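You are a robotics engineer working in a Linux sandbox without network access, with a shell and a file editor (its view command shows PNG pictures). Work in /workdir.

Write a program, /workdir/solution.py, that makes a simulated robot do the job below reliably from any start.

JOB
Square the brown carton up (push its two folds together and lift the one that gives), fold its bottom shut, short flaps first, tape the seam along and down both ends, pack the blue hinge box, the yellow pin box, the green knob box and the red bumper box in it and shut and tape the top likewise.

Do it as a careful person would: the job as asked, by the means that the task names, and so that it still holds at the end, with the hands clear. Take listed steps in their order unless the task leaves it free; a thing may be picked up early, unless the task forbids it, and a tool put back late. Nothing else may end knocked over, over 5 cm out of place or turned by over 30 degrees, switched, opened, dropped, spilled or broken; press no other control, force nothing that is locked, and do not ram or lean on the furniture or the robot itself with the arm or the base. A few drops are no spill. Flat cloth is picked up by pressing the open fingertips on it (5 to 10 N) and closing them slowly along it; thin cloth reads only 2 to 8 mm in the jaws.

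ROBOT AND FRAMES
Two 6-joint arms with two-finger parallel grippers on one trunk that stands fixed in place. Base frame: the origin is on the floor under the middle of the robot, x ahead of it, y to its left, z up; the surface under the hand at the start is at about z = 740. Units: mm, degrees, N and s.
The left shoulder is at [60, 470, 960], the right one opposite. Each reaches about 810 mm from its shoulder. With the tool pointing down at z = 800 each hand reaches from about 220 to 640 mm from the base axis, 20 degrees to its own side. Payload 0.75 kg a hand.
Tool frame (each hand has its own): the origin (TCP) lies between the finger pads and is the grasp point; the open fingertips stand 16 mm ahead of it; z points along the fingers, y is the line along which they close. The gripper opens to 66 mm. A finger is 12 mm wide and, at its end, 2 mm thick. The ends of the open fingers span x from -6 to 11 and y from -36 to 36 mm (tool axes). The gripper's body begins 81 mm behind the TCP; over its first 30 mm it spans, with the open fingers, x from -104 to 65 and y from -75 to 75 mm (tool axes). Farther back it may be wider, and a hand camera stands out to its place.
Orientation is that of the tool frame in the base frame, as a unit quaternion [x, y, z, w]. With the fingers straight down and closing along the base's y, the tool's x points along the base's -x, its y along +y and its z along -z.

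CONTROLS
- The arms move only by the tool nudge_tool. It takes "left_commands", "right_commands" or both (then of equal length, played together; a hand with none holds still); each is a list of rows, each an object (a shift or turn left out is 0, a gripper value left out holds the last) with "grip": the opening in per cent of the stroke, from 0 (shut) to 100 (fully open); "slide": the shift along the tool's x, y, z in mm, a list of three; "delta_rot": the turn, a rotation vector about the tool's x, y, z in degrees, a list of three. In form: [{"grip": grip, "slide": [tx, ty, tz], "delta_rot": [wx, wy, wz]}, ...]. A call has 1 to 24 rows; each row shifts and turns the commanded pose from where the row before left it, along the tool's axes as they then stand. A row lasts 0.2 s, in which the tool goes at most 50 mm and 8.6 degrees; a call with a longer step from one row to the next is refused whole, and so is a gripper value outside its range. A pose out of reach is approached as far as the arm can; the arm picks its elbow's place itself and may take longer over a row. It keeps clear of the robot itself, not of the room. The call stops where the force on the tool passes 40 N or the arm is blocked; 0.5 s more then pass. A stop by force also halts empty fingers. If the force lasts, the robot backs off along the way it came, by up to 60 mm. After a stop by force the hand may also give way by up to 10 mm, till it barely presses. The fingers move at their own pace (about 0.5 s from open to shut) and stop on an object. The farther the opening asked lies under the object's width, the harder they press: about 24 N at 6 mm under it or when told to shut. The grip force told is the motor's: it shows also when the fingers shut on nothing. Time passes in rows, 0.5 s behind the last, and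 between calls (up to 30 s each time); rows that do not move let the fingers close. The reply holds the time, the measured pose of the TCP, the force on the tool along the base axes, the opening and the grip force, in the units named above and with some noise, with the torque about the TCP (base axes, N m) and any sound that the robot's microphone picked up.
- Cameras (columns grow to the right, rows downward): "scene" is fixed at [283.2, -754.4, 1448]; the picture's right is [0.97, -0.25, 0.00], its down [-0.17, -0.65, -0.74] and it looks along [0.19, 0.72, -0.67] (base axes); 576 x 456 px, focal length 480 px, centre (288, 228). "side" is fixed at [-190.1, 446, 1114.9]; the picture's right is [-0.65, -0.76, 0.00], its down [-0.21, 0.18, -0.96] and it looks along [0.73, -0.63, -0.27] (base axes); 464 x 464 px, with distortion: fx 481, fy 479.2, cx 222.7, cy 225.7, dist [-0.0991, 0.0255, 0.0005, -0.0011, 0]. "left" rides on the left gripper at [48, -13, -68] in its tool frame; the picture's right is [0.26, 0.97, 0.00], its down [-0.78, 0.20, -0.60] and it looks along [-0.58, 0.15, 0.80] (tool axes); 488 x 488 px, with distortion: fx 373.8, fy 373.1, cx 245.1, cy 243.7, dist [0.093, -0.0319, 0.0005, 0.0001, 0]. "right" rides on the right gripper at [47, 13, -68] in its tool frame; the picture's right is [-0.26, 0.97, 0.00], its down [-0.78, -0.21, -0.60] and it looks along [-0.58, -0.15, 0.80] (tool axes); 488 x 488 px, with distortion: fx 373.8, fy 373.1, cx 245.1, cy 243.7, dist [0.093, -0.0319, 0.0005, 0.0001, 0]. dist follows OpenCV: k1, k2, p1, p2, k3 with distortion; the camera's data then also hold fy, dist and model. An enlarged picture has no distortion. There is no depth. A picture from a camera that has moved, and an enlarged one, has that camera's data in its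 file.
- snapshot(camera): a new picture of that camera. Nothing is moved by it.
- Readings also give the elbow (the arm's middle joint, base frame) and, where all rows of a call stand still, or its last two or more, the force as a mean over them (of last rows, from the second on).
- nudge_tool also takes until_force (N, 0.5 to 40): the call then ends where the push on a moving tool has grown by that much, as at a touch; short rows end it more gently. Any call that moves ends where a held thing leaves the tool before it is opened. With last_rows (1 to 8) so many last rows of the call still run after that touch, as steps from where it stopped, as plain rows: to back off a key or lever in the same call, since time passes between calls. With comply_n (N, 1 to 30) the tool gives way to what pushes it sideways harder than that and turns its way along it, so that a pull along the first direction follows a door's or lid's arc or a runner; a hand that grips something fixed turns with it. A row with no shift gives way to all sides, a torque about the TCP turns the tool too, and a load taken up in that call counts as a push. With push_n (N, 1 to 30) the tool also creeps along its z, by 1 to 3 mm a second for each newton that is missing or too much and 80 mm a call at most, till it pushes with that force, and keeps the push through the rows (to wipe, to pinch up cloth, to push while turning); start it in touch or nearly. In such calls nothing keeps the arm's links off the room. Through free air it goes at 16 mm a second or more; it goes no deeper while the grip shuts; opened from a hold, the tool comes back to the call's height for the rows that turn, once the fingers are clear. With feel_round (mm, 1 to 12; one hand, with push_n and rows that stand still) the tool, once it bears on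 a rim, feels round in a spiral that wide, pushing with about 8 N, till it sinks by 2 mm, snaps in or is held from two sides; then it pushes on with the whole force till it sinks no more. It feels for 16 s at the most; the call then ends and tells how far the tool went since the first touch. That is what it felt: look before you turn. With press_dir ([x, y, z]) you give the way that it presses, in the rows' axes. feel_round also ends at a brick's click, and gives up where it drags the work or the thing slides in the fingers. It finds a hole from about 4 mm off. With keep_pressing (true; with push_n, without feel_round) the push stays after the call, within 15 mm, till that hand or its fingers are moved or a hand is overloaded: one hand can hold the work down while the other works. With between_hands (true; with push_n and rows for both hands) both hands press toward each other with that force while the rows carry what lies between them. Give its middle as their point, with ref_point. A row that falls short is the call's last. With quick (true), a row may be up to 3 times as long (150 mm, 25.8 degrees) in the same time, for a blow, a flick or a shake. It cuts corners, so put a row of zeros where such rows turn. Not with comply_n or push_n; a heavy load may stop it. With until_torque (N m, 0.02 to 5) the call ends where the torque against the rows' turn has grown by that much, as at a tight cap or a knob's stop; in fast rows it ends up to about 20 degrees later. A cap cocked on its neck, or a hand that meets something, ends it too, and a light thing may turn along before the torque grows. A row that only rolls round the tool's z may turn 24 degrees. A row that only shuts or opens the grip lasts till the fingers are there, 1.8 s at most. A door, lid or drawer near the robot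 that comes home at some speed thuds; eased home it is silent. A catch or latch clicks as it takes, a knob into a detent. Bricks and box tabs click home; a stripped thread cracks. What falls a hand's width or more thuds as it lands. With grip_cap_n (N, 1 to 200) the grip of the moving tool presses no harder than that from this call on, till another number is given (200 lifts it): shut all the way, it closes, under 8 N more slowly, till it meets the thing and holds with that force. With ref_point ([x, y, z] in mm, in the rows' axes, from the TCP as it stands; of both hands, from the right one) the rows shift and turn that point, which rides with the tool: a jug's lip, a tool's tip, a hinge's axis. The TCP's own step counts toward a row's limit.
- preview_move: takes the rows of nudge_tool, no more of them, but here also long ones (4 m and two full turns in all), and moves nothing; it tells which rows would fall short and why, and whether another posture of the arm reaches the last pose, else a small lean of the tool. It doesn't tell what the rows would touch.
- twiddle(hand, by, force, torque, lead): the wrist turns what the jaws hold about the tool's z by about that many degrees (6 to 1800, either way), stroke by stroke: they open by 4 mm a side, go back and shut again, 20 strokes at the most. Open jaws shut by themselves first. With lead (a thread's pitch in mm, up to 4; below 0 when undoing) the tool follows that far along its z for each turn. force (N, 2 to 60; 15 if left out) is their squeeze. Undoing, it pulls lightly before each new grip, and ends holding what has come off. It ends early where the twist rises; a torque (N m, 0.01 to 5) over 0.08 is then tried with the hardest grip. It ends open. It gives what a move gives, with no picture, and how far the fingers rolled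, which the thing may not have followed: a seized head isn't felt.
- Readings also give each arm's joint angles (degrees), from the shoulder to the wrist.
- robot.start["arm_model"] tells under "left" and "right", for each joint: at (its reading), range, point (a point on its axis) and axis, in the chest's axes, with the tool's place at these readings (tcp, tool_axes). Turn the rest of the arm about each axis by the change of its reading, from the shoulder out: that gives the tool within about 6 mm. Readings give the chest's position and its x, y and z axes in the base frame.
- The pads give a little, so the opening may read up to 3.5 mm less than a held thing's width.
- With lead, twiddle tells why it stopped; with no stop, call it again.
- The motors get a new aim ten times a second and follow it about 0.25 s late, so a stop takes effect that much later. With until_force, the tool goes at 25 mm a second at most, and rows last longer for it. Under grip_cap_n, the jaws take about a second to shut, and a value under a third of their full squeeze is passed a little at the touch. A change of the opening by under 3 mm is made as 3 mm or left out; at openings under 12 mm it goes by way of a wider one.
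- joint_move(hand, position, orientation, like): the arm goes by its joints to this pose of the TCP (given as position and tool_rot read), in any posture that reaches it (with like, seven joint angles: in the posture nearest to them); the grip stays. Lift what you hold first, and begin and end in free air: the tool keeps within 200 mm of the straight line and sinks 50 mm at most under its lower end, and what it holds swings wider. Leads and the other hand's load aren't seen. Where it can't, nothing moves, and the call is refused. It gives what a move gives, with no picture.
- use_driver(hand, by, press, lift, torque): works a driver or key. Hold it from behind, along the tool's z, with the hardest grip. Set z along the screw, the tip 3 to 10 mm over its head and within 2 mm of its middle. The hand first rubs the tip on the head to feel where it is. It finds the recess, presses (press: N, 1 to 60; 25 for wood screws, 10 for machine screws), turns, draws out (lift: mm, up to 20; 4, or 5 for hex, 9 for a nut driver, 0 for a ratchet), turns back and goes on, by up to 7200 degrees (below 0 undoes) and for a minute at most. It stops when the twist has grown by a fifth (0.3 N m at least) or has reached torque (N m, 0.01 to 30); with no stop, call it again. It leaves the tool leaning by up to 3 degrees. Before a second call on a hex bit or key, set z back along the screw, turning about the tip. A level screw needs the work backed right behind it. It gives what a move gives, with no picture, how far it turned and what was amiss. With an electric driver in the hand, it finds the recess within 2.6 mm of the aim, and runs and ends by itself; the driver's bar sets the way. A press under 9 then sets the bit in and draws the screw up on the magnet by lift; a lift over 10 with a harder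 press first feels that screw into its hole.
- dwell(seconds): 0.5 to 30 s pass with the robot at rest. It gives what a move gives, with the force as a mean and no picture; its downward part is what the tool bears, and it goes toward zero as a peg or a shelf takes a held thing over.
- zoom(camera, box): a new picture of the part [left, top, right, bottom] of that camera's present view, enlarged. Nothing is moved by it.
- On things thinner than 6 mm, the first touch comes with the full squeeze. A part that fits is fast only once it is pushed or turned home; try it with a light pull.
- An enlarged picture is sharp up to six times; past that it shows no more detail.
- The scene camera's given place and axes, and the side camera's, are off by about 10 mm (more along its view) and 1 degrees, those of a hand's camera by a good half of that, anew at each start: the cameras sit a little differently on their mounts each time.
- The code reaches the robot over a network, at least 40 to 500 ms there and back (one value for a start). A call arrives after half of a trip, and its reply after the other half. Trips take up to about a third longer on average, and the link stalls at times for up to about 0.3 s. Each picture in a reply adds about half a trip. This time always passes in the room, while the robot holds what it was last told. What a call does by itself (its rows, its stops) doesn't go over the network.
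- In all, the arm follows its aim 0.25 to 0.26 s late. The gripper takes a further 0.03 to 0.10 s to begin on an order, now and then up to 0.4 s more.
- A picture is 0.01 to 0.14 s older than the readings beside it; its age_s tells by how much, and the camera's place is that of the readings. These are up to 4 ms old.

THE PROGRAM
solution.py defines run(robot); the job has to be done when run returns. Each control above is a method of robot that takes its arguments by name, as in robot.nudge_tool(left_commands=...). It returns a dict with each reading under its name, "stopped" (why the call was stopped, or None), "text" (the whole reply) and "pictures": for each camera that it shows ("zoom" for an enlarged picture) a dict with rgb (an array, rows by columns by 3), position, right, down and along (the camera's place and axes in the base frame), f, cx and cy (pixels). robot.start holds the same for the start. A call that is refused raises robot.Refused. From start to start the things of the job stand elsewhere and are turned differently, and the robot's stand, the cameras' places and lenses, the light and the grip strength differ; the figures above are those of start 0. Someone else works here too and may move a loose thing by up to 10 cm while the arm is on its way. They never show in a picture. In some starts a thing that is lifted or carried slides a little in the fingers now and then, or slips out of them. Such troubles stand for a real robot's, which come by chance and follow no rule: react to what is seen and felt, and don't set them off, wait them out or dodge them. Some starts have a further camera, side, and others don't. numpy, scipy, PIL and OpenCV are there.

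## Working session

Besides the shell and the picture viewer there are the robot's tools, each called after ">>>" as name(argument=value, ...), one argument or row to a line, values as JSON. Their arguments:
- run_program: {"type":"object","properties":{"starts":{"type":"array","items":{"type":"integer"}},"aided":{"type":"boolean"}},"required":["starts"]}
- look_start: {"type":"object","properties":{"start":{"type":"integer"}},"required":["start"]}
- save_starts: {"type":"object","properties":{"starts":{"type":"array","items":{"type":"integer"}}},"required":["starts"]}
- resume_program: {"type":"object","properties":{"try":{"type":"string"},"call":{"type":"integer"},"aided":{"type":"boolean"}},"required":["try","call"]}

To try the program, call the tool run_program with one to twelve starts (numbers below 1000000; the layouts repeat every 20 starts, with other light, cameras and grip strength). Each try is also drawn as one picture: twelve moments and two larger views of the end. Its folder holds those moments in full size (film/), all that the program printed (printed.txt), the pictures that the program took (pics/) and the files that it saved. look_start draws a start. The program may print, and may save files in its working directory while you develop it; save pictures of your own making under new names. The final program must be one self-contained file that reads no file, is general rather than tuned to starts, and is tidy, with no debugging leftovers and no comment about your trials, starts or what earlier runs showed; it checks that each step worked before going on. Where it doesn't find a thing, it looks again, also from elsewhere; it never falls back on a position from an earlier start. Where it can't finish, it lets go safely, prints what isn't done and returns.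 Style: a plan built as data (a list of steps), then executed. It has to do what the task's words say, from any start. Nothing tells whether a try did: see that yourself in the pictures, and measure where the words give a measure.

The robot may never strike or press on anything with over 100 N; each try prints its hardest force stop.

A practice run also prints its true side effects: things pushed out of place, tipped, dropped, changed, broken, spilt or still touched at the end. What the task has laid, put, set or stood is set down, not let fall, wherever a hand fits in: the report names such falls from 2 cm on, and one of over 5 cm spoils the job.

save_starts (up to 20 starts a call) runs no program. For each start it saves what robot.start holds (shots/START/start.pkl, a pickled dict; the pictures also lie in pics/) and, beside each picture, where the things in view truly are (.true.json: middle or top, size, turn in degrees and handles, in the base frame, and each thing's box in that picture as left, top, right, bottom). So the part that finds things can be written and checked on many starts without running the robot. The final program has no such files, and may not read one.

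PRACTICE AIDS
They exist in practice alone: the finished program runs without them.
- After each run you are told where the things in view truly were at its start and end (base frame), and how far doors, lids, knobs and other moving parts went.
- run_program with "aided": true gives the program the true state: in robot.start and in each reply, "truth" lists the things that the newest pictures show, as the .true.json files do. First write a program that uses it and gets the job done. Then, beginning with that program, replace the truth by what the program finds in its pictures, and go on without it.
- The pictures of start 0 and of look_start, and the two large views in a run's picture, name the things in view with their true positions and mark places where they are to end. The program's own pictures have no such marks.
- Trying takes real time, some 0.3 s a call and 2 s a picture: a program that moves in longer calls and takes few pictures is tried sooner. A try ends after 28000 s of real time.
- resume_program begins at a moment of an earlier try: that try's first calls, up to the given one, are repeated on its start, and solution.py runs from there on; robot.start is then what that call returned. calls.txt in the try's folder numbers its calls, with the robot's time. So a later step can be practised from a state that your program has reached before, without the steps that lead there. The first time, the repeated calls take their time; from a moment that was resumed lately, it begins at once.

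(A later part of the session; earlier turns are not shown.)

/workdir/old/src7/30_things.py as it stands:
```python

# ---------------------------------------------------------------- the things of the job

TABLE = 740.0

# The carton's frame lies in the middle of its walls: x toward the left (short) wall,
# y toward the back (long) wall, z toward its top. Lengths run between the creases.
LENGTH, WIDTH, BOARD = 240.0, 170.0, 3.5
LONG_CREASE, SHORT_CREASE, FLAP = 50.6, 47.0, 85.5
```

```bash
cd /workdir; cat src/00_head.py src/10_arm.py
```

```text
"""Erect a flat carton, tape its bottom, pack four boxes and tape its top.

Lengths are in mm and angles in degrees, in the robot's base frame.
"""
from itertools import product

import cv2
import numpy as np
from scipy.ndimage import map_coordinates
from scipy.optimize import least_squares
from scipy.spatial.distance import cdist
from scipy.spatial.transform import Rotation

HANDS = ("left", "right")
OTHER = {"left": "right", "right": "left"}
SIDE = {"left": 1, "right": -1}
X, Y, Z = np.eye(3)


class Failed(Exception):
    """A step did not work out."""


# ---------------------------------------------------------------- geometry

def vec(*v):
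    return np.array(v, float)


def norm(v):
    return float(np.linalg.norm(v))


def unit(v):
    v = np.asarray(v, float)
    return v / np.linalg.norm(v, axis=-1, keepdims=True)


def sin(a):
    return np.sin(np.radians(a))


def cos(a):
    return np.cos(np.radians(a))


def atan2(y, x):
    return np.degrees(np.arctan2(y, x))


def wrap(a, period=360.0):
    return (a + period / 2) % period - period / 2


def rx(a):
    c, s = cos(a), sin(a)
    return np.array([[1, 0, 0], [0, c, -s], [0, s, c]])


def ry(a):
    c, s = cos(a), sin(a)
    return np.array([[c, 0, s], [0, 1, 0], [-s, 0, c]])


def rz(a):
    c, s = cos(a), sin(a)
    return np.array([[c, -s, 0], [s, c, 0], [0, 0, 1]])


def turn(rotvec):
    return cv2.Rodrigues(np.radians(np.asarray(rotvec, float)))[0]


def turn_of(matrix):
    return np.degrees(Rotation.from_matrix(matrix).as_rotvec())


def axes(z, y=None, x=None):
    """Axes with this z, and y (or x) as near as can be to the one given."""
    z = unit(z)
    x = unit(np.cross(y, z) if x is None else x - z * (z @ x))
    return np.column_stack([x, np.cross(z, x), z])


class Pose:
    """A rigid frame; `pose @ other` chains frames, `pose(points)` maps points.

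    As a goal for a hand it may also carry the force (N) that the hand is to exert there.
    """
    force = np.zeros(3)

    def __init__(self, p=(0, 0, 0), R=None):
        self.p = np.array(p, float)
        self.R = np.eye(3) if R is None else np.array(R, float)

    def __matmul__(self, other):
        return Pose(self(other.p), self.R @ other.R)

    def __call__(self, points):
        return np.asarray(points, float) @ self.R.T + self.p

    def __add__(self, shift):
        return Pose(self.p + shift, self.R)

    def __sub__(self, shift):
        return Pose(self.p - shift, self.R)

    def inv(self):
        return Pose(-self.R.T @ self.p, self.R.T)

    def pushing(self, force):
        pose = Pose(self.p, self.R)
        pose.force = np.asarray(force, float)
        return pose

    def back(self, distance):
        return self + -distance * self.R[:, 2]

    def turned(self, rotvec, about):
        R = turn(rotvec)
        return Pose(about + R @ (self.p - about), R @ self.R)

    def toward(self, other, share):
        return Pose(self.p + share * (other.p - self.p),
                    self.R @ turn(share * turn_of(self.R.T @ other.R))
                    ).pushing(self.force + share * (other.force - self.force))

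    def gap(self, other):
        return norm(other.p - self.p), norm(turn_of(self.R.T @ other.R))

    @property
    def yaw(self):
        return atan2(self.R[1, 0], self.R[0, 0])


def placed(x, y, z, yaw=0.0, roll=0.0):
    return Pose((x, y, z), rz(yaw) @ rx(roll))


def small_pose(six):
    return Pose(six[:3], turn(six[3:6]))


# ---------------------------------------------------------------- the robot

class Arm:
    """Kinematics of one arm, with the corrections that calibration finds.

    Joint angles are kept in the right arm's sense; the left arm mirrors them.
    """
    UPPER = vec(59.55, 0, 300)
    FORE, HAND = 300.0, 199.7
    LOW = vec(-175, -104, 2, -175, -105, -175)
    HIGH = vec(175, 70, 178, 175, 126, 175)
    STIFFNESS = vec(1350, 4500, 3800, 800, 1600, 250)   # N mm for each degree
    BODY = np.array([(0, -48, -89, 34), (0, 0, -89, 34), (0, 48, -89, 34), (46, -14, -80, 25), (46, 14, -80, 25),
                     (-74, 0, -140, 36), (0, 0, -130, 45), (0, 0, -170, 38)])   # balls: x, y, z, radius
    FRICTION = vec(0.26, 0.6, 0.43, 0.17, 0.13, 0.32)   # degrees that a joint stops short

    def __init__(self, name, start):
        self.name = name
        self.mirror = vec(-1, 1, 1, -1, 1, -1) if name == "left" else np.ones(6)
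        self.shoulder = vec(*start["arm_model"][name]["point"][1]) + np.round(start["chest position"])
        self.zero = np.zeros(6)
        self.mount = Pose()
        self.given_camera = self.read_pose(start).inv() @ picture_pose(start["pictures"][name])

    def read_pose(self, reply):
        return Pose(reply[self.name + "_position"],
                    Rotation.from_quat(reply[self.name + "_tool_rot"]).as_matrix())

    def read_joints(self, reply):
        coarse = np.delete(reply[self.name + "_joint angles"], 2) * self.mirror
        fine = self.joints(self.read_pose(reply), coarse)
        return coarse if fine is None or np.abs(fine - coarse).max() > 1 else fine

    def links(self, q):
        """Elbow, wrist and tool pose at these joint angles."""
        upper = rz(q[0]) @ ry(q[1])
        fore = upper @ ry(q[2])
        elbow = self.shoulder + upper @ self.UPPER
        wrist = elbow + self.FORE * fore[:, 2]
        R = fore @ rz(q[3]) @ ry(q[4]) @ rz(q[5])
        return elbow, wrist, Pose(wrist + self.HAND * R[:, 2], R)

    def tool(self, q):
        return self.links(q)[2]

    def balls(self, postures, width, held):
        """Centres (for each posture) and radii of balls that fill the arm, its hand and what it holds."""
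        q = np.atleast_2d(postures)
        upper = Rotation.from_euler("ZY", q[:, :2], degrees=True)
        fore = Rotation.from_euler("ZY", np.c_[q[:, 0], q[:, 1] + q[:, 2]], degrees=True)
        R = (fore * Rotation.from_euler("ZYZ", q[:, 3:], degrees=True)).as_matrix()
        elbow = self.shoulder + upper.apply(self.UPPER)
        wrist = elbow + fore.apply(self.FORE * Z)
        fingers = [(3, s * (width / 2 + 1 + 0.22 * d), 16 - d, 5 + 0.3 * d) for s in (1, -1) for d in (5, 22, 45, 70)]
        own = np.vstack([fingers, self.BODY, *held])
        hand = wrist[:, None] + np.einsum("nij,mj->nmi", R, own[:, :3] + self.HAND * Z)
        forearm = np.linspace(wrist, elbow, 7, axis=1)
        return np.concatenate([hand, forearm], 1), np.r_[own[:, 3], [36] * 7]

    def give(self, q, force, at=None):
        """How far the soft joints have to be aimed past q to exert a force, at the TCP or at a point."""
        elbow, wrist, tool = self.links(q)
        across = rz(q[0]) @ Y
        fore = rz(q[0]) @ ry(q[1] + q[2])
        shafts = [Z, across, across, fore[:, 2], fore @ rz(q[3]) @ Y, tool.R[:, 2]]
        levers = (tool.p if at is None else at) - np.array([self.shoulder] * 2 + [elbow] + [wrist] * 3)
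        return (np.cross(shafts, levers) @ force) / self.STIFFNESS

    def sag(self, q):
        """How far the joints have to be aimed past q to carry the arm itself."""
        elbow, _, tool = self.links(q)
        return self.give(q, 12 * Z, elbow) * (0, 1, 0, 0, 0, 0) + self.give(q, 6.2 * Z, tool.back(120).p)

    def joints(self, pose, near=None):
        """Joint angles that give this tool pose, or None if it is too far."""
        w = pose.p - self.HAND * pose.R[:, 2] - self.shoulder
        r, d, a = np.hypot(w[0], w[1]), norm(w), norm(self.UPPER)
        c = (a * a + d * d - self.FORE ** 2) / (2 * a * d)
        if abs(c) > 1:
            return None
        upper = atan2(r, w[2]) - np.degrees(np.arccos(c))
        fore = atan2(r - a * sin(upper), w[2] - a * cos(upper)) % 360
        waist, lift = atan2(w[1], w[0]), upper - atan2(self.UPPER[0], self.UPPER[2])
        M = (rz(waist) @ ry(fore)).T @ pose.R
        bend = np.degrees(np.arccos(np.clip(M[2, 2], -1, 1)))
        both = [vec(waist, lift, fore - lift, atan2(s * M[1, 2], s * M[0, 2]), s * bend,
                    atan2(s * M[2, 1], -s * M[2, 0])) for s in (1, -1)]
        if near is None:
            return both[0]
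        return near + min((wrap(q - near) for q in both), key=lambda dq: np.abs(dq).sum())

    def ways(self, poses):
        """For both postures of the wrist: the margin left on a way through these poses, and the first angles."""
        first = self.joints(poses[0])
        if first is None:
            return [(-99.0, None)]
        ways = []
        for start in (wrap(first), wrap(first * (1, 1, 1, 1, -1, 1) + (0, 0, 0, 180, 0, 180))):
            q, room = start, self.margin(start)
            for a, b in zip(poses, poses[1:]):
                for share in np.linspace(0, 1, 2 + int(a.gap(b)[1] / 8 + a.gap(b)[0] / 50))[1:]:
                    q = self.joints(a.toward(b, share), q)
                    room = min(room, self.margin(q))
            ways.append((room, start))
        return ways

    def room(self, poses):
        return max(room for room, _ in self.ways(poses))

    def posture(self, poses, near):
        """Joint angles for the first of these poses from which the arm can go through them all."""
        ways = [(min(room, 8) - np.abs(q - near).sum() / 200, q) for room, q in self.ways(poses) if room > 1.5]
        if not ways:
            raise Failed(f"the {self.name} hand cannot reach {poses[0].p.round()}")
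        return max(ways, key=lambda way: way[0])[1]

    def margin(self, q):
        """Degrees left to the nearest joint limit, for true joint angles."""
        if q is None:
            return -99.0
        return min((q - self.zero - self.LOW).min(), (self.HIGH - q + self.zero).min())

    @property
    def camera(self):
        """The hand camera's true pose in the tool frame."""
        return self.mount @ self.given_camera


def picture_pose(picture):
    R = np.column_stack([picture["right"], picture["down"], picture["along"]])
    return Pose(picture["position"], Rotation.from_matrix(R).as_matrix())


class View:
    """A picture together with the pose and the lens of its camera."""

    def __init__(self, picture, camera):
        self.camera = camera
        self.rgb = picture["rgb"]
        self.given = self.pose = picture_pose(picture)
        self.focal = vec(picture["f"], picture.get("fy", picture["f"]))
        self.centre = vec(picture["cx"], picture["cy"])
        self.dist = np.array(picture.get("dist", np.zeros(5)), float)
        self.joints = self.width = None

    def pixels(self, points, pose=None):
        """Where points show; those behind or far beside the camera land far outside."""
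        local = (pose or self.pose).inv()(points)
        xy = local[..., :2] / np.maximum(local[..., 2:], 1e-3)
        r2 = np.minimum((xy ** 2).sum(-1, keepdims=True), 1.5)
        xy = xy * (1 + self.dist[0] * r2 + self.dist[1] * r2 ** 2)
        return np.clip(xy * self.focal + self.centre - 0.5, -1e4, 1e4)

    def local_rays(self, pixels):
        xy = seen = (np.asarray(pixels, float) + 0.5 - self.centre) / self.focal
        for _ in range(6):
            r2 = (xy ** 2).sum(-1, keepdims=True)
            xy = seen / (1 + self.dist[0] * r2 + self.dist[1] * r2 ** 2)
        return unit(np.concatenate([xy, np.ones_like(xy[..., :1])], -1))

    def on_level(self, pixels, z):
        """The points at height z that show at these pixels."""
        rays = self.local_rays(pixels) @ self.pose.R.T
        return self.pose.p + rays * (z - self.pose.p[2]) / np.minimum(rays[..., 2:], -1e-3)

    def inside(self, pixels, border=3):
        size = vec(*self.rgb.shape[1::-1])
        return ((pixels >= border) & (pixels <= size - 1 - border)).all(-1)


class Rig:
    """Moves the two arms in true (calibrated) coordinates and takes their pictures.

    The joints are soft, so each command is aimed off by what friction, sag and
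    the wanted force will take away.
    """
    STROKE = 66.0
    PARKED = {"left": vec(-15, -25, 115, 0, 85, -15), "right": vec(15, -25, 115, 0, 85, 15)}

    def __init__(self, robot):
        self.robot = robot
        self.reply = robot.start
        self.arms = {h: Arm(h, robot.start) for h in HANDS}
        self.sent, self.aim, self.push, self.trend, self.trim, self.load = {}, {}, {}, {}, {}, {}
        self.held = {hand: [] for hand in HANDS}   # balls in the tool frame
        self.point = {hand: np.zeros(3) for hand in HANDS}   # where in the tool frame forces act
        self.blocks = {}                           # the things to keep clear of, by name
        for hand in HANDS:
            self.load[hand] = (0.0, np.zeros(3))
            self.take_over(hand)

    def take_over(self, hand):
        """The robot has dropped its command and holds the measured pose."""
        self.sent[hand] = self.arms[hand].read_pose(self.reply)
        self.aim[hand] = self.arms[hand].read_joints(self.reply)
        self.push[hand], self.trend[hand], self.trim[hand] = np.zeros(3), np.zeros(6), np.zeros(6)

    def joints(self, hand):
        return self.arms[hand].read_joints(self.reply) + self.arms[hand].zero

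    def pose(self, hand):
        return self.arms[hand].tool(self.joints(hand))

    def aimed(self, hand):
        return self.arms[hand].tool(self.aim[hand] + self.arms[hand].zero).pushing(self.push[hand])

    def width(self, hand):
        return self.reply[hand + "_gripper_width"]

    def call(self, control, **arguments):
        self.reply = getattr(self.robot, control)(**arguments)
        return self.reply

    def wait(self, seconds=0.5):
        self.call("dwell", seconds=seconds)

    def grip(self, hand, width, **options):
        """Set the opening in mm; returns the opening that the fingers came to."""
        rows = [{"grip": float(np.clip(100 * width / self.STROKE, 0, 100))}]
        self.call("nudge_tool", **{hand + "_commands": rows}, **options)
        if self.reply["stopped"]:
            self.take_over(hand)
        return self.width(hand)

    def command(self, hand, q, force):
        """The pose to send so that the arm comes to these true joint angles."""
        arm, (weight, middle) = self.arms[hand], self.load[hand]
        read = q - arm.zero
        self.trend[hand] = np.clip(self.trend[hand] + (read - self.aim[hand]) / 0.2, -1, 1)
        self.aim[hand], self.push[hand] = read, force
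        return arm.tool(read + arm.FRICTION * self.trend[hand] + self.trim[hand] + arm.sag(q)
                        + arm.give(q, force, arm.tool(q)(self.point[hand]))
                        + arm.give(q, weight * Z, arm.tool(q)(middle)))

    def play(self, tracks, **options):
        """Run equally long lists of (true joint angles, force); True if not stopped."""
        rows = {h: [] for h in tracks}
        for points in zip(*tracks.values()):
            goals = {h: self.command(h, *point) for h, point in zip(tracks, points)}
            count = max(1, int(np.ceil(max(np.divide(self.sent[h].gap(goals[h]), (48, 8.3)).max() for h in goals))))
            for hand, goal in goals.items():
                for left in range(count, 0, -1):
                    pose = self.sent[hand].toward(goal, 1 / left)
                    step, self.sent[hand] = self.sent[hand].inv() @ pose, pose
                    rows[hand].append({"slide": step.p.tolist(), "delta_rot": turn_of(step.R).tolist()})
        for first in range(0, len(rows[hand]), 24):
            self.call("nudge_tool", **{h + "_commands": r[first:first + 24] for h, r in rows.items()}, **options)
            if self.reply["stopped"]:
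                for hand in tracks:
                    self.take_over(hand)
                return False
        return True

    def tracks(self, paths, step=35.0, swing=7.0):
        """Joint angles and forces along straight lines through equally many poses for each hand."""
        here = {h: self.aimed(h) for h in paths}
        tracks = {h: [(self.aim[h] + self.arms[h].zero, None)] for h in paths}
        for goals in zip(*paths.values()):
            gaps = np.array([(*here[h].gap(goal), norm(goal.force - here[h].force)) for h, goal in zip(paths, goals)])
            done, stride = 0.0, 1 / max(1, np.ceil((gaps / (step, swing, step)).max()))
            while done < 0.9999:
                for share in np.minimum(1, done + stride / 2 ** np.arange(6)):
                    poses = {h: here[h].toward(goal, share) for h, goal in zip(paths, goals)}
                    joints = {h: self.arms[h].joints(poses[h], tracks[h][-1][0]) for h in paths}
                    for hand, q in joints.items():
                        if self.arms[hand].margin(q) < 1.5:
                            raise Failed(f"the {hand} hand cannot reach {poses[hand].p.round()}")
                    if all(np.abs(q - tracks[h][-1][0]).max() < 11 for h, q in joints.items()):
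                        break
                for hand in paths:
                    tracks[hand].append((joints[hand], poses[hand].force))
                done = share
            here = dict(zip(paths, goals))
        return {h: track[1:] for h, track in tracks.items()}

    def move_both(self, paths, step=35.0, swing=7.0, **options):
        return self.play(self.tracks(paths, step, swing), **options)

    def move(self, hand, *poses, **options):
        return self.move_both({hand: poses}, **options)

    def swing(self, goals, step=38.0):
        """Go to these true joint angles (a set for each hand), straight in joint space."""
        starts = {h: self.aim[h] + self.arms[h].zero for h in goals}
        count = 1
        for hand, goal in goals.items():
            self.trim[hand] = np.zeros(6)
            poses = [self.arms[hand].tool(q) for q in np.linspace(starts[hand], goal, 13)]
            gaps = np.array([a.gap(b) for a, b in zip(poses, poses[1:])])
            count = max(count, int(np.ceil(12 * (gaps / (step, step / 5)).max())))
        return self.play({h: [(q, np.zeros(3)) for q in np.linspace(starts[h], goal, count + 1)[1:]]
                          for h, goal in goals.items()})

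    def solids(self, but=()):
        return [solid for name, thing in self.blocks.items() if name not in but for solid in thing.solids()]

    def balls(self, hand):
        centres, radii = self.arms[hand].balls(self.joints(hand), self.width(hand), self.held[hand])
        return centres[0], radii

    def clearance(self, hand, postures, but=()):
        """For each posture, how near the arm comes to a block or to the other arm."""
        centres, radii = self.arms[hand].balls(postures, self.width(hand), self.held[hand])
        theirs, sizes = self.balls(OTHER[hand])
        gaps = [(cdist(centres.reshape(-1, 3), theirs) - sizes).min(1).reshape(len(centres), -1)]
        for pose, half in self.solids(but):
            beyond = np.abs(pose.inv()(centres)) - half
            gaps.append(np.linalg.norm(np.maximum(beyond, 0), axis=-1) + np.minimum(beyond.max(-1), 0))
        return (np.min(gaps, 0) - radii).min(1)

    def route(self, hand, goal, room=30.0):
        """Postures to swing through so that the arm gets to the goal clear of everything."""
        arm, weights = self.arms[hand], vec(7, 7, 5, 2.5, 3.5, 1.5)
        ends = np.array([self.aim[hand] + arm.zero, goal])
        near = self.clearance(hand, ends) - 2

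        def length(*postures):
            return np.linalg.norm(np.diff(postures, axis=0) * weights, axis=1).sum()

        def free(a, b):
            postures = np.linspace(a, b, 2 + int(length(a, b) / 15))
            away = np.linalg.norm((postures[:, None] - ends) * weights, axis=-1)
            return (self.clearance(hand, postures) >= np.minimum(room, (near + 0.12 * away).min(1))).all()

        if free(*ends):
            return [goal]
        random, reached, routes = np.random.default_rng(0), ([], []), []
        for i in range(900):
            middle = ends[0] + random.uniform() * (ends[1] - ends[0])
            via = np.clip(middle + random.normal(size=6) * (50 + i / 3) / weights,
                          arm.LOW + arm.zero + 5, arm.HIGH + arm.zero - 5)
            linked = [free(end, via) for end in ends]
            if all(linked):
                routes.append([via, goal])
            elif any(linked):
                side = linked.index(True)
                reached[side].append(via)
                for other in sorted(reached[1 - side], key=lambda q: length(q, via))[:2]:
                    if free(via, other):
                        routes.append([other, via, goal] if side else [via, other, goal])
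            if len(routes) >= 12:
                break
        if not routes:
            raise Failed(f"the {hand} arm finds no free way")
        return min(routes, key=lambda vias: length(ends[0], *vias))

    def ease(self, hand, poses, but=()):
        """The least of the degrees left to the joints on a way, and the millimetres of room where it starts."""
        return max(room if q is None else min(room, self.clearance(hand, q, but)[0])
                   for room, q in self.arms[hand].ways(poses))

    def travel(self, hand, *poses, step=38.0):
        """Go through free air to the first of these poses, in a posture that suits them all."""
        self.go(hand, self.arms[hand].posture(poses, self.joints(hand)), step)

    def go(self, hand, goal, step=38.0):
        for _ in range(3):
            if all(self.swing({hand: q}, step) for q in self.route(hand, goal)):
                shift, twist = self.pose(hand).gap(self.aimed(hand))
                if shift > 18 or twist > 6 or np.abs(self.joints(hand) - goal).max() > 30:
                    self.jump(hand, goal)
                return
        raise Failed(f"the {hand} arm is held up on its way")

    def park(self, *hands):
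        for hand in hands:
            self.go(hand, self.PARKED[hand])

    def jump(self, hand, q):
        """Let the robot find its own way to these true joint angles; the command is then known exactly."""
        arm = self.arms[hand]
        pose = arm.tool(q - arm.zero)
        self.call("joint_move", hand=hand, position=pose.p.tolist(),
                  orientation=Rotation.from_matrix(pose.R).as_quat().tolist(),
                  like=np.insert((q - arm.zero) * arm.mirror, 2, 0).tolist())
        self.take_over(hand)
        if not self.reply["stopped"]:
            self.sent[hand], self.aim[hand] = pose, q - arm.zero

    def settle(self, hands, within=1.0, tries=4):
        """In free air, aim off by what the joints still fall short."""
        for _ in range(tries):
            off = [h for h in hands if max(self.pose(h).gap(self.aimed(h))) > within]
            if not off:
                return
            for hand in off:
                miss = self.aim[hand] - self.arms[hand].read_joints(self.reply)
                self.trim[hand] = self.trim[hand] + 0.8 * miss
                self.trend[hand] = np.clip(self.trend[hand] + miss / 0.4, -1, 1)
            self.move_both({h: [self.aimed(h)] for h in off})

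    def look(self, hand):
        view = View(self.robot.snapshot(camera=hand)["pictures"][hand], hand)
        arm = self.arms[hand]
        view.joints, view.width = arm.read_joints(self.reply), self.width(hand)
        view.pose = self.true_camera(view, arm.zero, arm.mount)
        return view

    def true_camera(self, view, zero, mount):
        arm = self.arms[view.camera]
        return arm.tool(view.joints + zero) @ mount @ arm.tool(view.joints).inv() @ view.given
```

```bash
cd /workdir; cat src/20_calib.py src/30_things.py src/40_see.py
```

```text
# ---------------------------------------------------------------- calibration

# Postures that show the bench from many sides, in an order that is free to swing through.
SURVEY = {
    "left": [(-80, 38, 34, 60, 118, 49), (-39, 40, 30, -30, 71, -100), (-72, 8, 95, 34, 43, -144),
             (-80, -21, 134, 50, 73, -8), (1, 34, 70, -52, 100, 43), (1, -8, 125, -64, 71, 17)],
    "right": [(-9, -6, 95, 59, 81, 73), (-20, 8, 106, 42, 90, -64), (71, -19, 136, -56, 80, -8),
              (65, 40, 59, -58, 103, -53), (53, 48, 30, -18, 109, 76), (62, -9, 105, -29, 33, 148)],
}

# Outline of an open finger as its hand camera sees it, in the tool frame: (from, to, samples).
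FINGER_OUTLINE = [((-18.0, 37.4, -27.7), (-3.4, 33.3, 11.8), 14),
                  ((0.8, 32.8, 16.4), (5.8, 32.8, 16.4), 5),
                  ((8.8, 35.9, 13.5), (15.1, 49.9, -18.2), 14)]


def sample(image, pixels):
    return map_coordinates(image, [pixels[..., 1], pixels[..., 0]], order=1, mode="nearest")


def fit_mount(arm, views):
    """How the camera sits on the hand, from where its open fingers show."""
    view = views[0]
    brightest = np.sort([v.rgb[..., 0] for v in views], axis=0)[-2:].mean(0)
    image = np.log(cv2.GaussianBlur(brightest, (0, 0), 0.8) + 25)
    flips = [vec(1, s, 1) for s in (1, -1)]
    points = np.vstack([np.linspace(a, b, n) * f for f in flips for a, b, n in FINGER_OUTLINE])
    along = np.vstack([[unit(np.subtract(b, a)) * f * f[1]] * n for f in flips for a, b, n in FINGER_OUTLINE])
    six = np.zeros(6)

    def shown(six, points):
        return view.pixels(points, small_pose(six) @ arm.given_camera)

    for reach in (70, 45, 25, 12, 6, 3):
        here = shown(six, points)
        outward = unit(shown(six, points + 0.1 * along) - here)[:, ::-1] * (1, -1)
        offsets = np.arange(-reach, reach + 0.1, 0.25)
        profile = sample(image, here[:, None] + offsets[:, None] * outward[:, None])
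        rise = np.exp(profile[:, 6:]) - np.exp(profile[:, :-6]) if reach < 4 else profile[:, 6:] - profile[:, :-6]
        edge = here + offsets[3:-3][rise.argmax(1), None] * outward
        good = view.inside(edge) & (rise.max(1) > 0.15)
        six = least_squares(
            lambda s: np.r_[((shown(s, points) - edge) * outward).sum(1)[good] / max(0.5, reach / 8),
                            s / (6, 6, 6, 0.7, 0.7, 0.7)], six, loss="soft_l1").x
    return six


def match_views(views):
    """Pairs of rays (view, ray, view, ray) that show the same spot."""
    sift = cv2.SIFT_create(1500, contrastThreshold=0.015)
    found = []
    for view in views:
        keys, marks = sift.detectAndCompute(cv2.cvtColor(view.rgb, cv2.COLOR_RGB2GRAY), None)
        found.append((view.local_rays([np.subtract(k.pt, 0.25) for k in keys]),
                      np.sqrt(marks / marks.sum(1, keepdims=True))))
    pairs = []
    for i, (rays_i, marks_i) in enumerate(found):
        for j, (rays_j, marks_j) in enumerate(found[:i]):
            alike = marks_i @ marks_j.T
            best = np.argpartition(-alike, 1, axis=1)[:, :2]
            unlike = 1 - np.take_along_axis(alike, best, 1)
            good = (unlike[:, 0] < 0.58 * unlike[:, 1]) & (alike.argmax(0)[best[:, 0]] == np.arange(len(best)))
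            a, b = rays_i[good], rays_j[best[good, 0]]
            moved = np.linalg.norm(a - b, axis=1) > 0.02
            a, b = a[moved], b[moved]
            if len(a) < 12:
                continue
            _, fits = cv2.findEssentialMat(a[:, :2] / a[:, 2:], b[:, :2] / b[:, 2:], np.eye(3),
                                           cv2.RANSAC, 0.999, 1 / 374)
            if fits is not None and fits.sum() >= 10:
                pairs += [(i, p, j, q) for p, q, ok in zip(a, b, fits[:, 0]) if ok]
    return pairs


def fit_joint_zeros(rig, views):
    """Find the joints' zeros and the cameras' mounts that make all views agree.

    Returns for each hand how many matched spots bear the result out.
    """
    pairs = match_views(views)
    if not pairs:
        return dict.fromkeys(HANDS, 0)
    first, rays_a, second, rays_b = (np.array(column) for column in zip(*pairs))
    count = len(views)
    prior = np.concatenate([np.r_[np.zeros(6), fit_mount(rig.arms[h], [v for v in views if v.camera == h])]
                            for h in HANDS] + [np.zeros(6 * count)])
    spread = np.r_[[1, 1, 1, 3, 3, 5, 0.8, 0.8, 0.8, 0.3, 0.3, 0.3] * 2, [0.5, 0.5, 0.5, 0.1, 0.1, 0.1] * count]
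    state = prior.copy()

    def camera(i, state):
        own = state[12 * HANDS.index(views[i].camera):][:12]
        pose, slack = rig.true_camera(views[i], own[:6], small_pose(own[6:])), state[24 + 6 * i:][:6]
        return Pose(pose.p + slack[:3], turn(slack[3:]) @ pose.R)

    for scale in (30, 20, 10, 10, 5, 3, 2, 1, 1, 0.7, 0.5, 0.5):
        poses = [camera(i, state) for i in range(count)]
        chain = np.zeros((count, 6, len(state)))
        for i, pose in enumerate(poses):
            chain[i, :, 24 + 6 * i:30 + 6 * i] = np.eye(6)
            for k in 12 * HANDS.index(views[i].camera) + np.arange(12):
                other = camera(i, state + 0.01 * (np.arange(len(state)) == k))
                chain[i, :, k] = np.r_[other.p - pose.p, turn_of(other.R @ pose.R.T)] / 0.01
        places, turns = np.array([p.p for p in poses]), np.array([p.R for p in poses])
        a, b = np.einsum("nij,nj->ni", turns[first], rays_a), np.einsum("nij,nj->ni", turns[second], rays_b)
        base, normal = places[second] - places[first], np.cross(a, b)
        by_a, by_b = np.cross(a, np.cross(b, base)), np.cross(b, np.cross(base, a))
        pixel = np.sqrt((by_a ** 2 + by_b ** 2).sum(1)) / views[0].focal[0]
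        miss = (base * normal).sum(1) / pixel
        across = normal - unit(base) * (normal * unit(base)).sum(1, keepdims=True)
        slope = (np.einsum("ni,nik->nk", np.c_[-across, np.radians(by_a)], chain[first])
                 + np.einsum("ni,nik->nk", np.c_[across, np.radians(by_b)], chain[second]))
        weight = 1 / (1 + (miss / scale) ** 2) / scale
        slope *= (weight / pixel)[:, None]
        state -= np.linalg.solve(slope.T @ slope + np.diag(spread ** -2),
                                 slope.T @ (miss * weight) + (state - prior) / spread ** 2)
    for k, hand in enumerate(HANDS):
        rig.arms[hand].zero = state[12 * k:12 * k + 6]
        rig.arms[hand].mount = small_pose(state[12 * k + 6:12 * k + 12])
    for i, view in enumerate(views):
        view.pose = camera(i, state)
    owners = np.array([v.camera for v in views])[np.r_[first, second]][np.tile(np.abs(miss) < 1, 2)]
    return {h: int((owners == h).sum()) for h in HANDS}


def survey(rig):
    views = []
    for hand in HANDS:
        rig.swing(rig.PARKED)
        for posture in SURVEY[hand]:
            rig.swing({hand: vec(*posture)})
            rig.wait()
            views.append(rig.look(hand))
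    rig.swing(rig.PARKED)
    return views



# ---------------------------------------------------------------- the things of the job

TABLE = 740.0


def cuboid(low, high):
    """A solid as (its middle, its half sizes), from two corners."""
    return Pose((vec(*low) + high) / 2), (vec(*high) - low) / 2


class Thing:
    """Something rigid that is made of cuboids."""

    def __init__(self, pose, *parts):
        self.pose, self.parts = pose, parts

    def solids(self):
        return [(self.pose @ middle, half) for middle, half in self.parts]


class Carton:
    """The carton's walls and flaps.

    Its frame lies in the middle of the walls: z toward the end that is worked on,
    x toward the left (short) wall, y toward the near (long) wall.
    """
    SIDES = LEFT, NEAR, RIGHT, FAR = range(4)
    HALF_LENGTH, HALF_WIDTH, CARD = 120.0, 85.0, 3.5   # the first two to the walls' inner faces
    LONG_CREASE, SHORT_CREASE, FLAP = 50.6, 47.0, 85.5
    END = HALF_LENGTH + CARD            # outer face of a short wall
    FLANK = HALF_WIDTH + CARD           # outer face of a long wall
    LID = LONG_CREASE + CARD / 2        # outer face of a shut end
    FLOOR = -SHORT_CREASE + CARD / 2    # inner face of the shut lower end
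    RIM = LONG_CREASE + FLAP            # edge of an unfolded long flap
    FLAT = 88.0                         # the skew of the flat carton

    def __init__(self, pose, skew=0.0, upper=(0, 0, 0, 0), lower=0.0):
        self.pose, self.skew = pose, skew
        self.upper, self.lower = vec(*upper), lower   # how far the flaps are folded in

    def solids(self):
        short = (self.HALF_LENGTH * X, rz(-self.skew) @ X, self.HALF_WIDTH, self.SHORT_CREASE)
        long = (self.HALF_WIDTH * rz(-self.skew) @ Y, Y, self.HALF_LENGTH, self.LONG_CREASE)
        solids = []
        for (middle, out, half, crease), sign, upper in zip((short, long) * 2, (1, 1, -1, -1), self.upper):
            wall = self.pose @ Pose(sign * (middle + out * self.CARD / 2), axes(Z, y=sign * out))
            solids.append((wall, vec(half, self.CARD / 2, crease)))
            for end, angle in ((wall, upper), (wall @ Pose(R=ry(180)), self.lower)):
                solids.append((end @ Pose(crease * Z, rx(angle)) @ Pose(self.FLAP / 2 * Z),
                               vec(half - 3, self.CARD / 2, self.FLAP / 2)))
        return solids


class Gun(Thing):
    """The tape gun; in its frame x runs along the handle to the head and z is up as it lies."""
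    HEIGHT = 29.0
    ROLLER, ROLLER_RADIUS = vec(141.5, -51, 0), 12.0
    WEIGHT, BALANCE = 3.5, vec(30, 0, 0)
    HANDLE_WIDTH = 22.0
    BALLS = np.array([(36, 13.5, 0, 62), (143.5, -46.5, 0, 30), (95, -25, 0, 40),
                      (-100, -15, 0, 25), (-140, -15, 0, 25)])
    GRASP = Pose((-42, -15, 0), axes(vec(1, 0, -1), x=Z))   # the tool's pose on the handle

    def __init__(self, pose):
        super().__init__(pose, cuboid((-153, -27, -29), (-18, -2, 15)), cuboid((-18, -63, -29), (155, 68, 29)))


class Box(Thing):
    """One of the boxes to pack; its frame lies in the middle of its underside, x along its length."""

    def __init__(self, name, size, hue, seat):
        self.name, self.size, self.hue = name, vec(*size), hue
        self.seat = seat   # its place on the carton's floor
        super().__init__(Pose(), (Pose(size[2] / 2 * Z), self.size / 2))


BOXES = [("blue hinge box", (95, 50, 40), 210, (30, -32)),
         ("yellow pin box", (70, 45, 30), 46, (-62, 32)),
         ("green knob box", (80, 45, 40), 140, (28, 32)),
         ("red bumper box", (70, 45, 25), 358, (-62, -32))]
BOARD = TABLE + 9   # the top of the board that they wait on

FURNITURE = {"table": Thing(Pose(), cuboid((255, -900, 0), (1100, 400, TABLE))),
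             "stand": Thing(Pose(), cuboid((-400, -330, 0), (185, 330, 840)))}


# ---------------------------------------------------------------- seeing

def behind(eye, points, solids):
    """Which of the points a cuboid hides from the eye."""
    hidden = np.zeros(len(points), bool)
    for pose, half in solids:
        start, ways = pose.inv()(eye), (points - eye) @ pose.R + 1e-9
        a, b = (-half - start) / ways, (half - start) / ways
        enter, leave = np.minimum(a, b).max(1), np.maximum(a, b).min(1)
        hidden |= (enter < leave) & (leave > 0) & (enter < 1 - 1.5 / np.linalg.norm(ways, axis=1))
    return hidden


def behind_balls(eye, points, centres, radii):
    ways, length = unit(points - eye), np.linalg.norm(points - eye, axis=1, keepdims=True)
    along = np.clip(ways @ (centres - eye).T, 0, length)
    return (np.linalg.norm(eye + along[..., None] * ways[:, None] - centres, axis=-1) < radii).any(1)


def viewpoints(rig, hand, points, distance, but=(), steep=60):
    """Postures from which a hand's camera has a free view of these points, the handiest first."""
    arm, target, postures, costs = rig.arms[hand], points.mean(0), [], []
    for bearing, height, roll in product(range(0, 360, 30), (-15, 0, 15), range(0, 360, 45)):
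        along = -rz(bearing) @ ry(-min(steep + height, 85)) @ X
        camera = Pose(target - distance * along, axes(along, y=-Z) @ rz(roll) @ rx(-10))
        for room, q in arm.ways([camera @ arm.camera.inv()]):
            if room > 8 and abs(q[4]) > 15:
                postures.append(q)
                costs.append(np.abs(q - rig.joints(hand)) @ (2, 1, 1, 0.5, 0.5, 0.4) + 3 * abs(height))
    found = []
    for q, cost, room in zip(postures, costs, rig.clearance(hand, postures) if postures else []):
        if room > 35:
            eye = (arm.tool(q) @ arm.camera).p
            hidden = behind_balls(eye, points, *rig.balls(OTHER[hand])) | behind(eye, points, rig.solids(but))
            found.append((cost + 1000 * hidden.mean(), q))
    return [q for _, q in sorted(found, key=lambda pair: pair[0])]


def look_at(rig, hand, points, distance, **options):
    """Take pictures of these points, each from another side, for as long as the caller asks for more."""
    if rig.width(hand) < 60:
        rig.grip(hand, 66)
    eyes = []
    for q in viewpoints(rig, hand, points, distance, **options):
        eye = (rig.arms[hand].tool(q) @ rig.arms[hand].camera).p
        if len(eyes) < 3 and all(norm(eye - other) > distance / 3 for other in eyes):
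            eyes.append(eye)
            rig.go(hand, q)
            rig.wait()
            yield rig.look(hand)


def corners(solids):
    return np.vstack([pose(half * list(product((-1, 1), repeat=3))) for pose, half in solids])


def see_carton(job, hand="right", free=()):
    for view in look_at(job.rig, hand, corners(job.carton.solids()), 420, but=("carton",)):
        if fit_carton(job, view, free):
            return job.carton.pose
    raise Failed("the carton is not to be seen as it should be")


def glance_at_carton(job, hand):
    fit_carton(job, job.rig.look(hand), ())
    return job.carton.pose


def see_gun(job):
    for view in look_at(job.rig, "right", corners(job.gun.solids()), 380, but=("gun",), steep=70):
        if fit_gun(job, view):
            return job.gun.pose
    raise Failed("the tape gun is not to be seen")


def see_box(job, hand, box):
    for view in look_at(job.rig, hand, corners(box.solids()), 280, but=(box.name,), steep=65):
        if fit_box(job, view, box):
            return box.pose
    raise Failed(f"the {box.name} is not to be seen")


def see_hold(job):
    fit_hold(job, job.rig.look("right"))
    return job.hold
```

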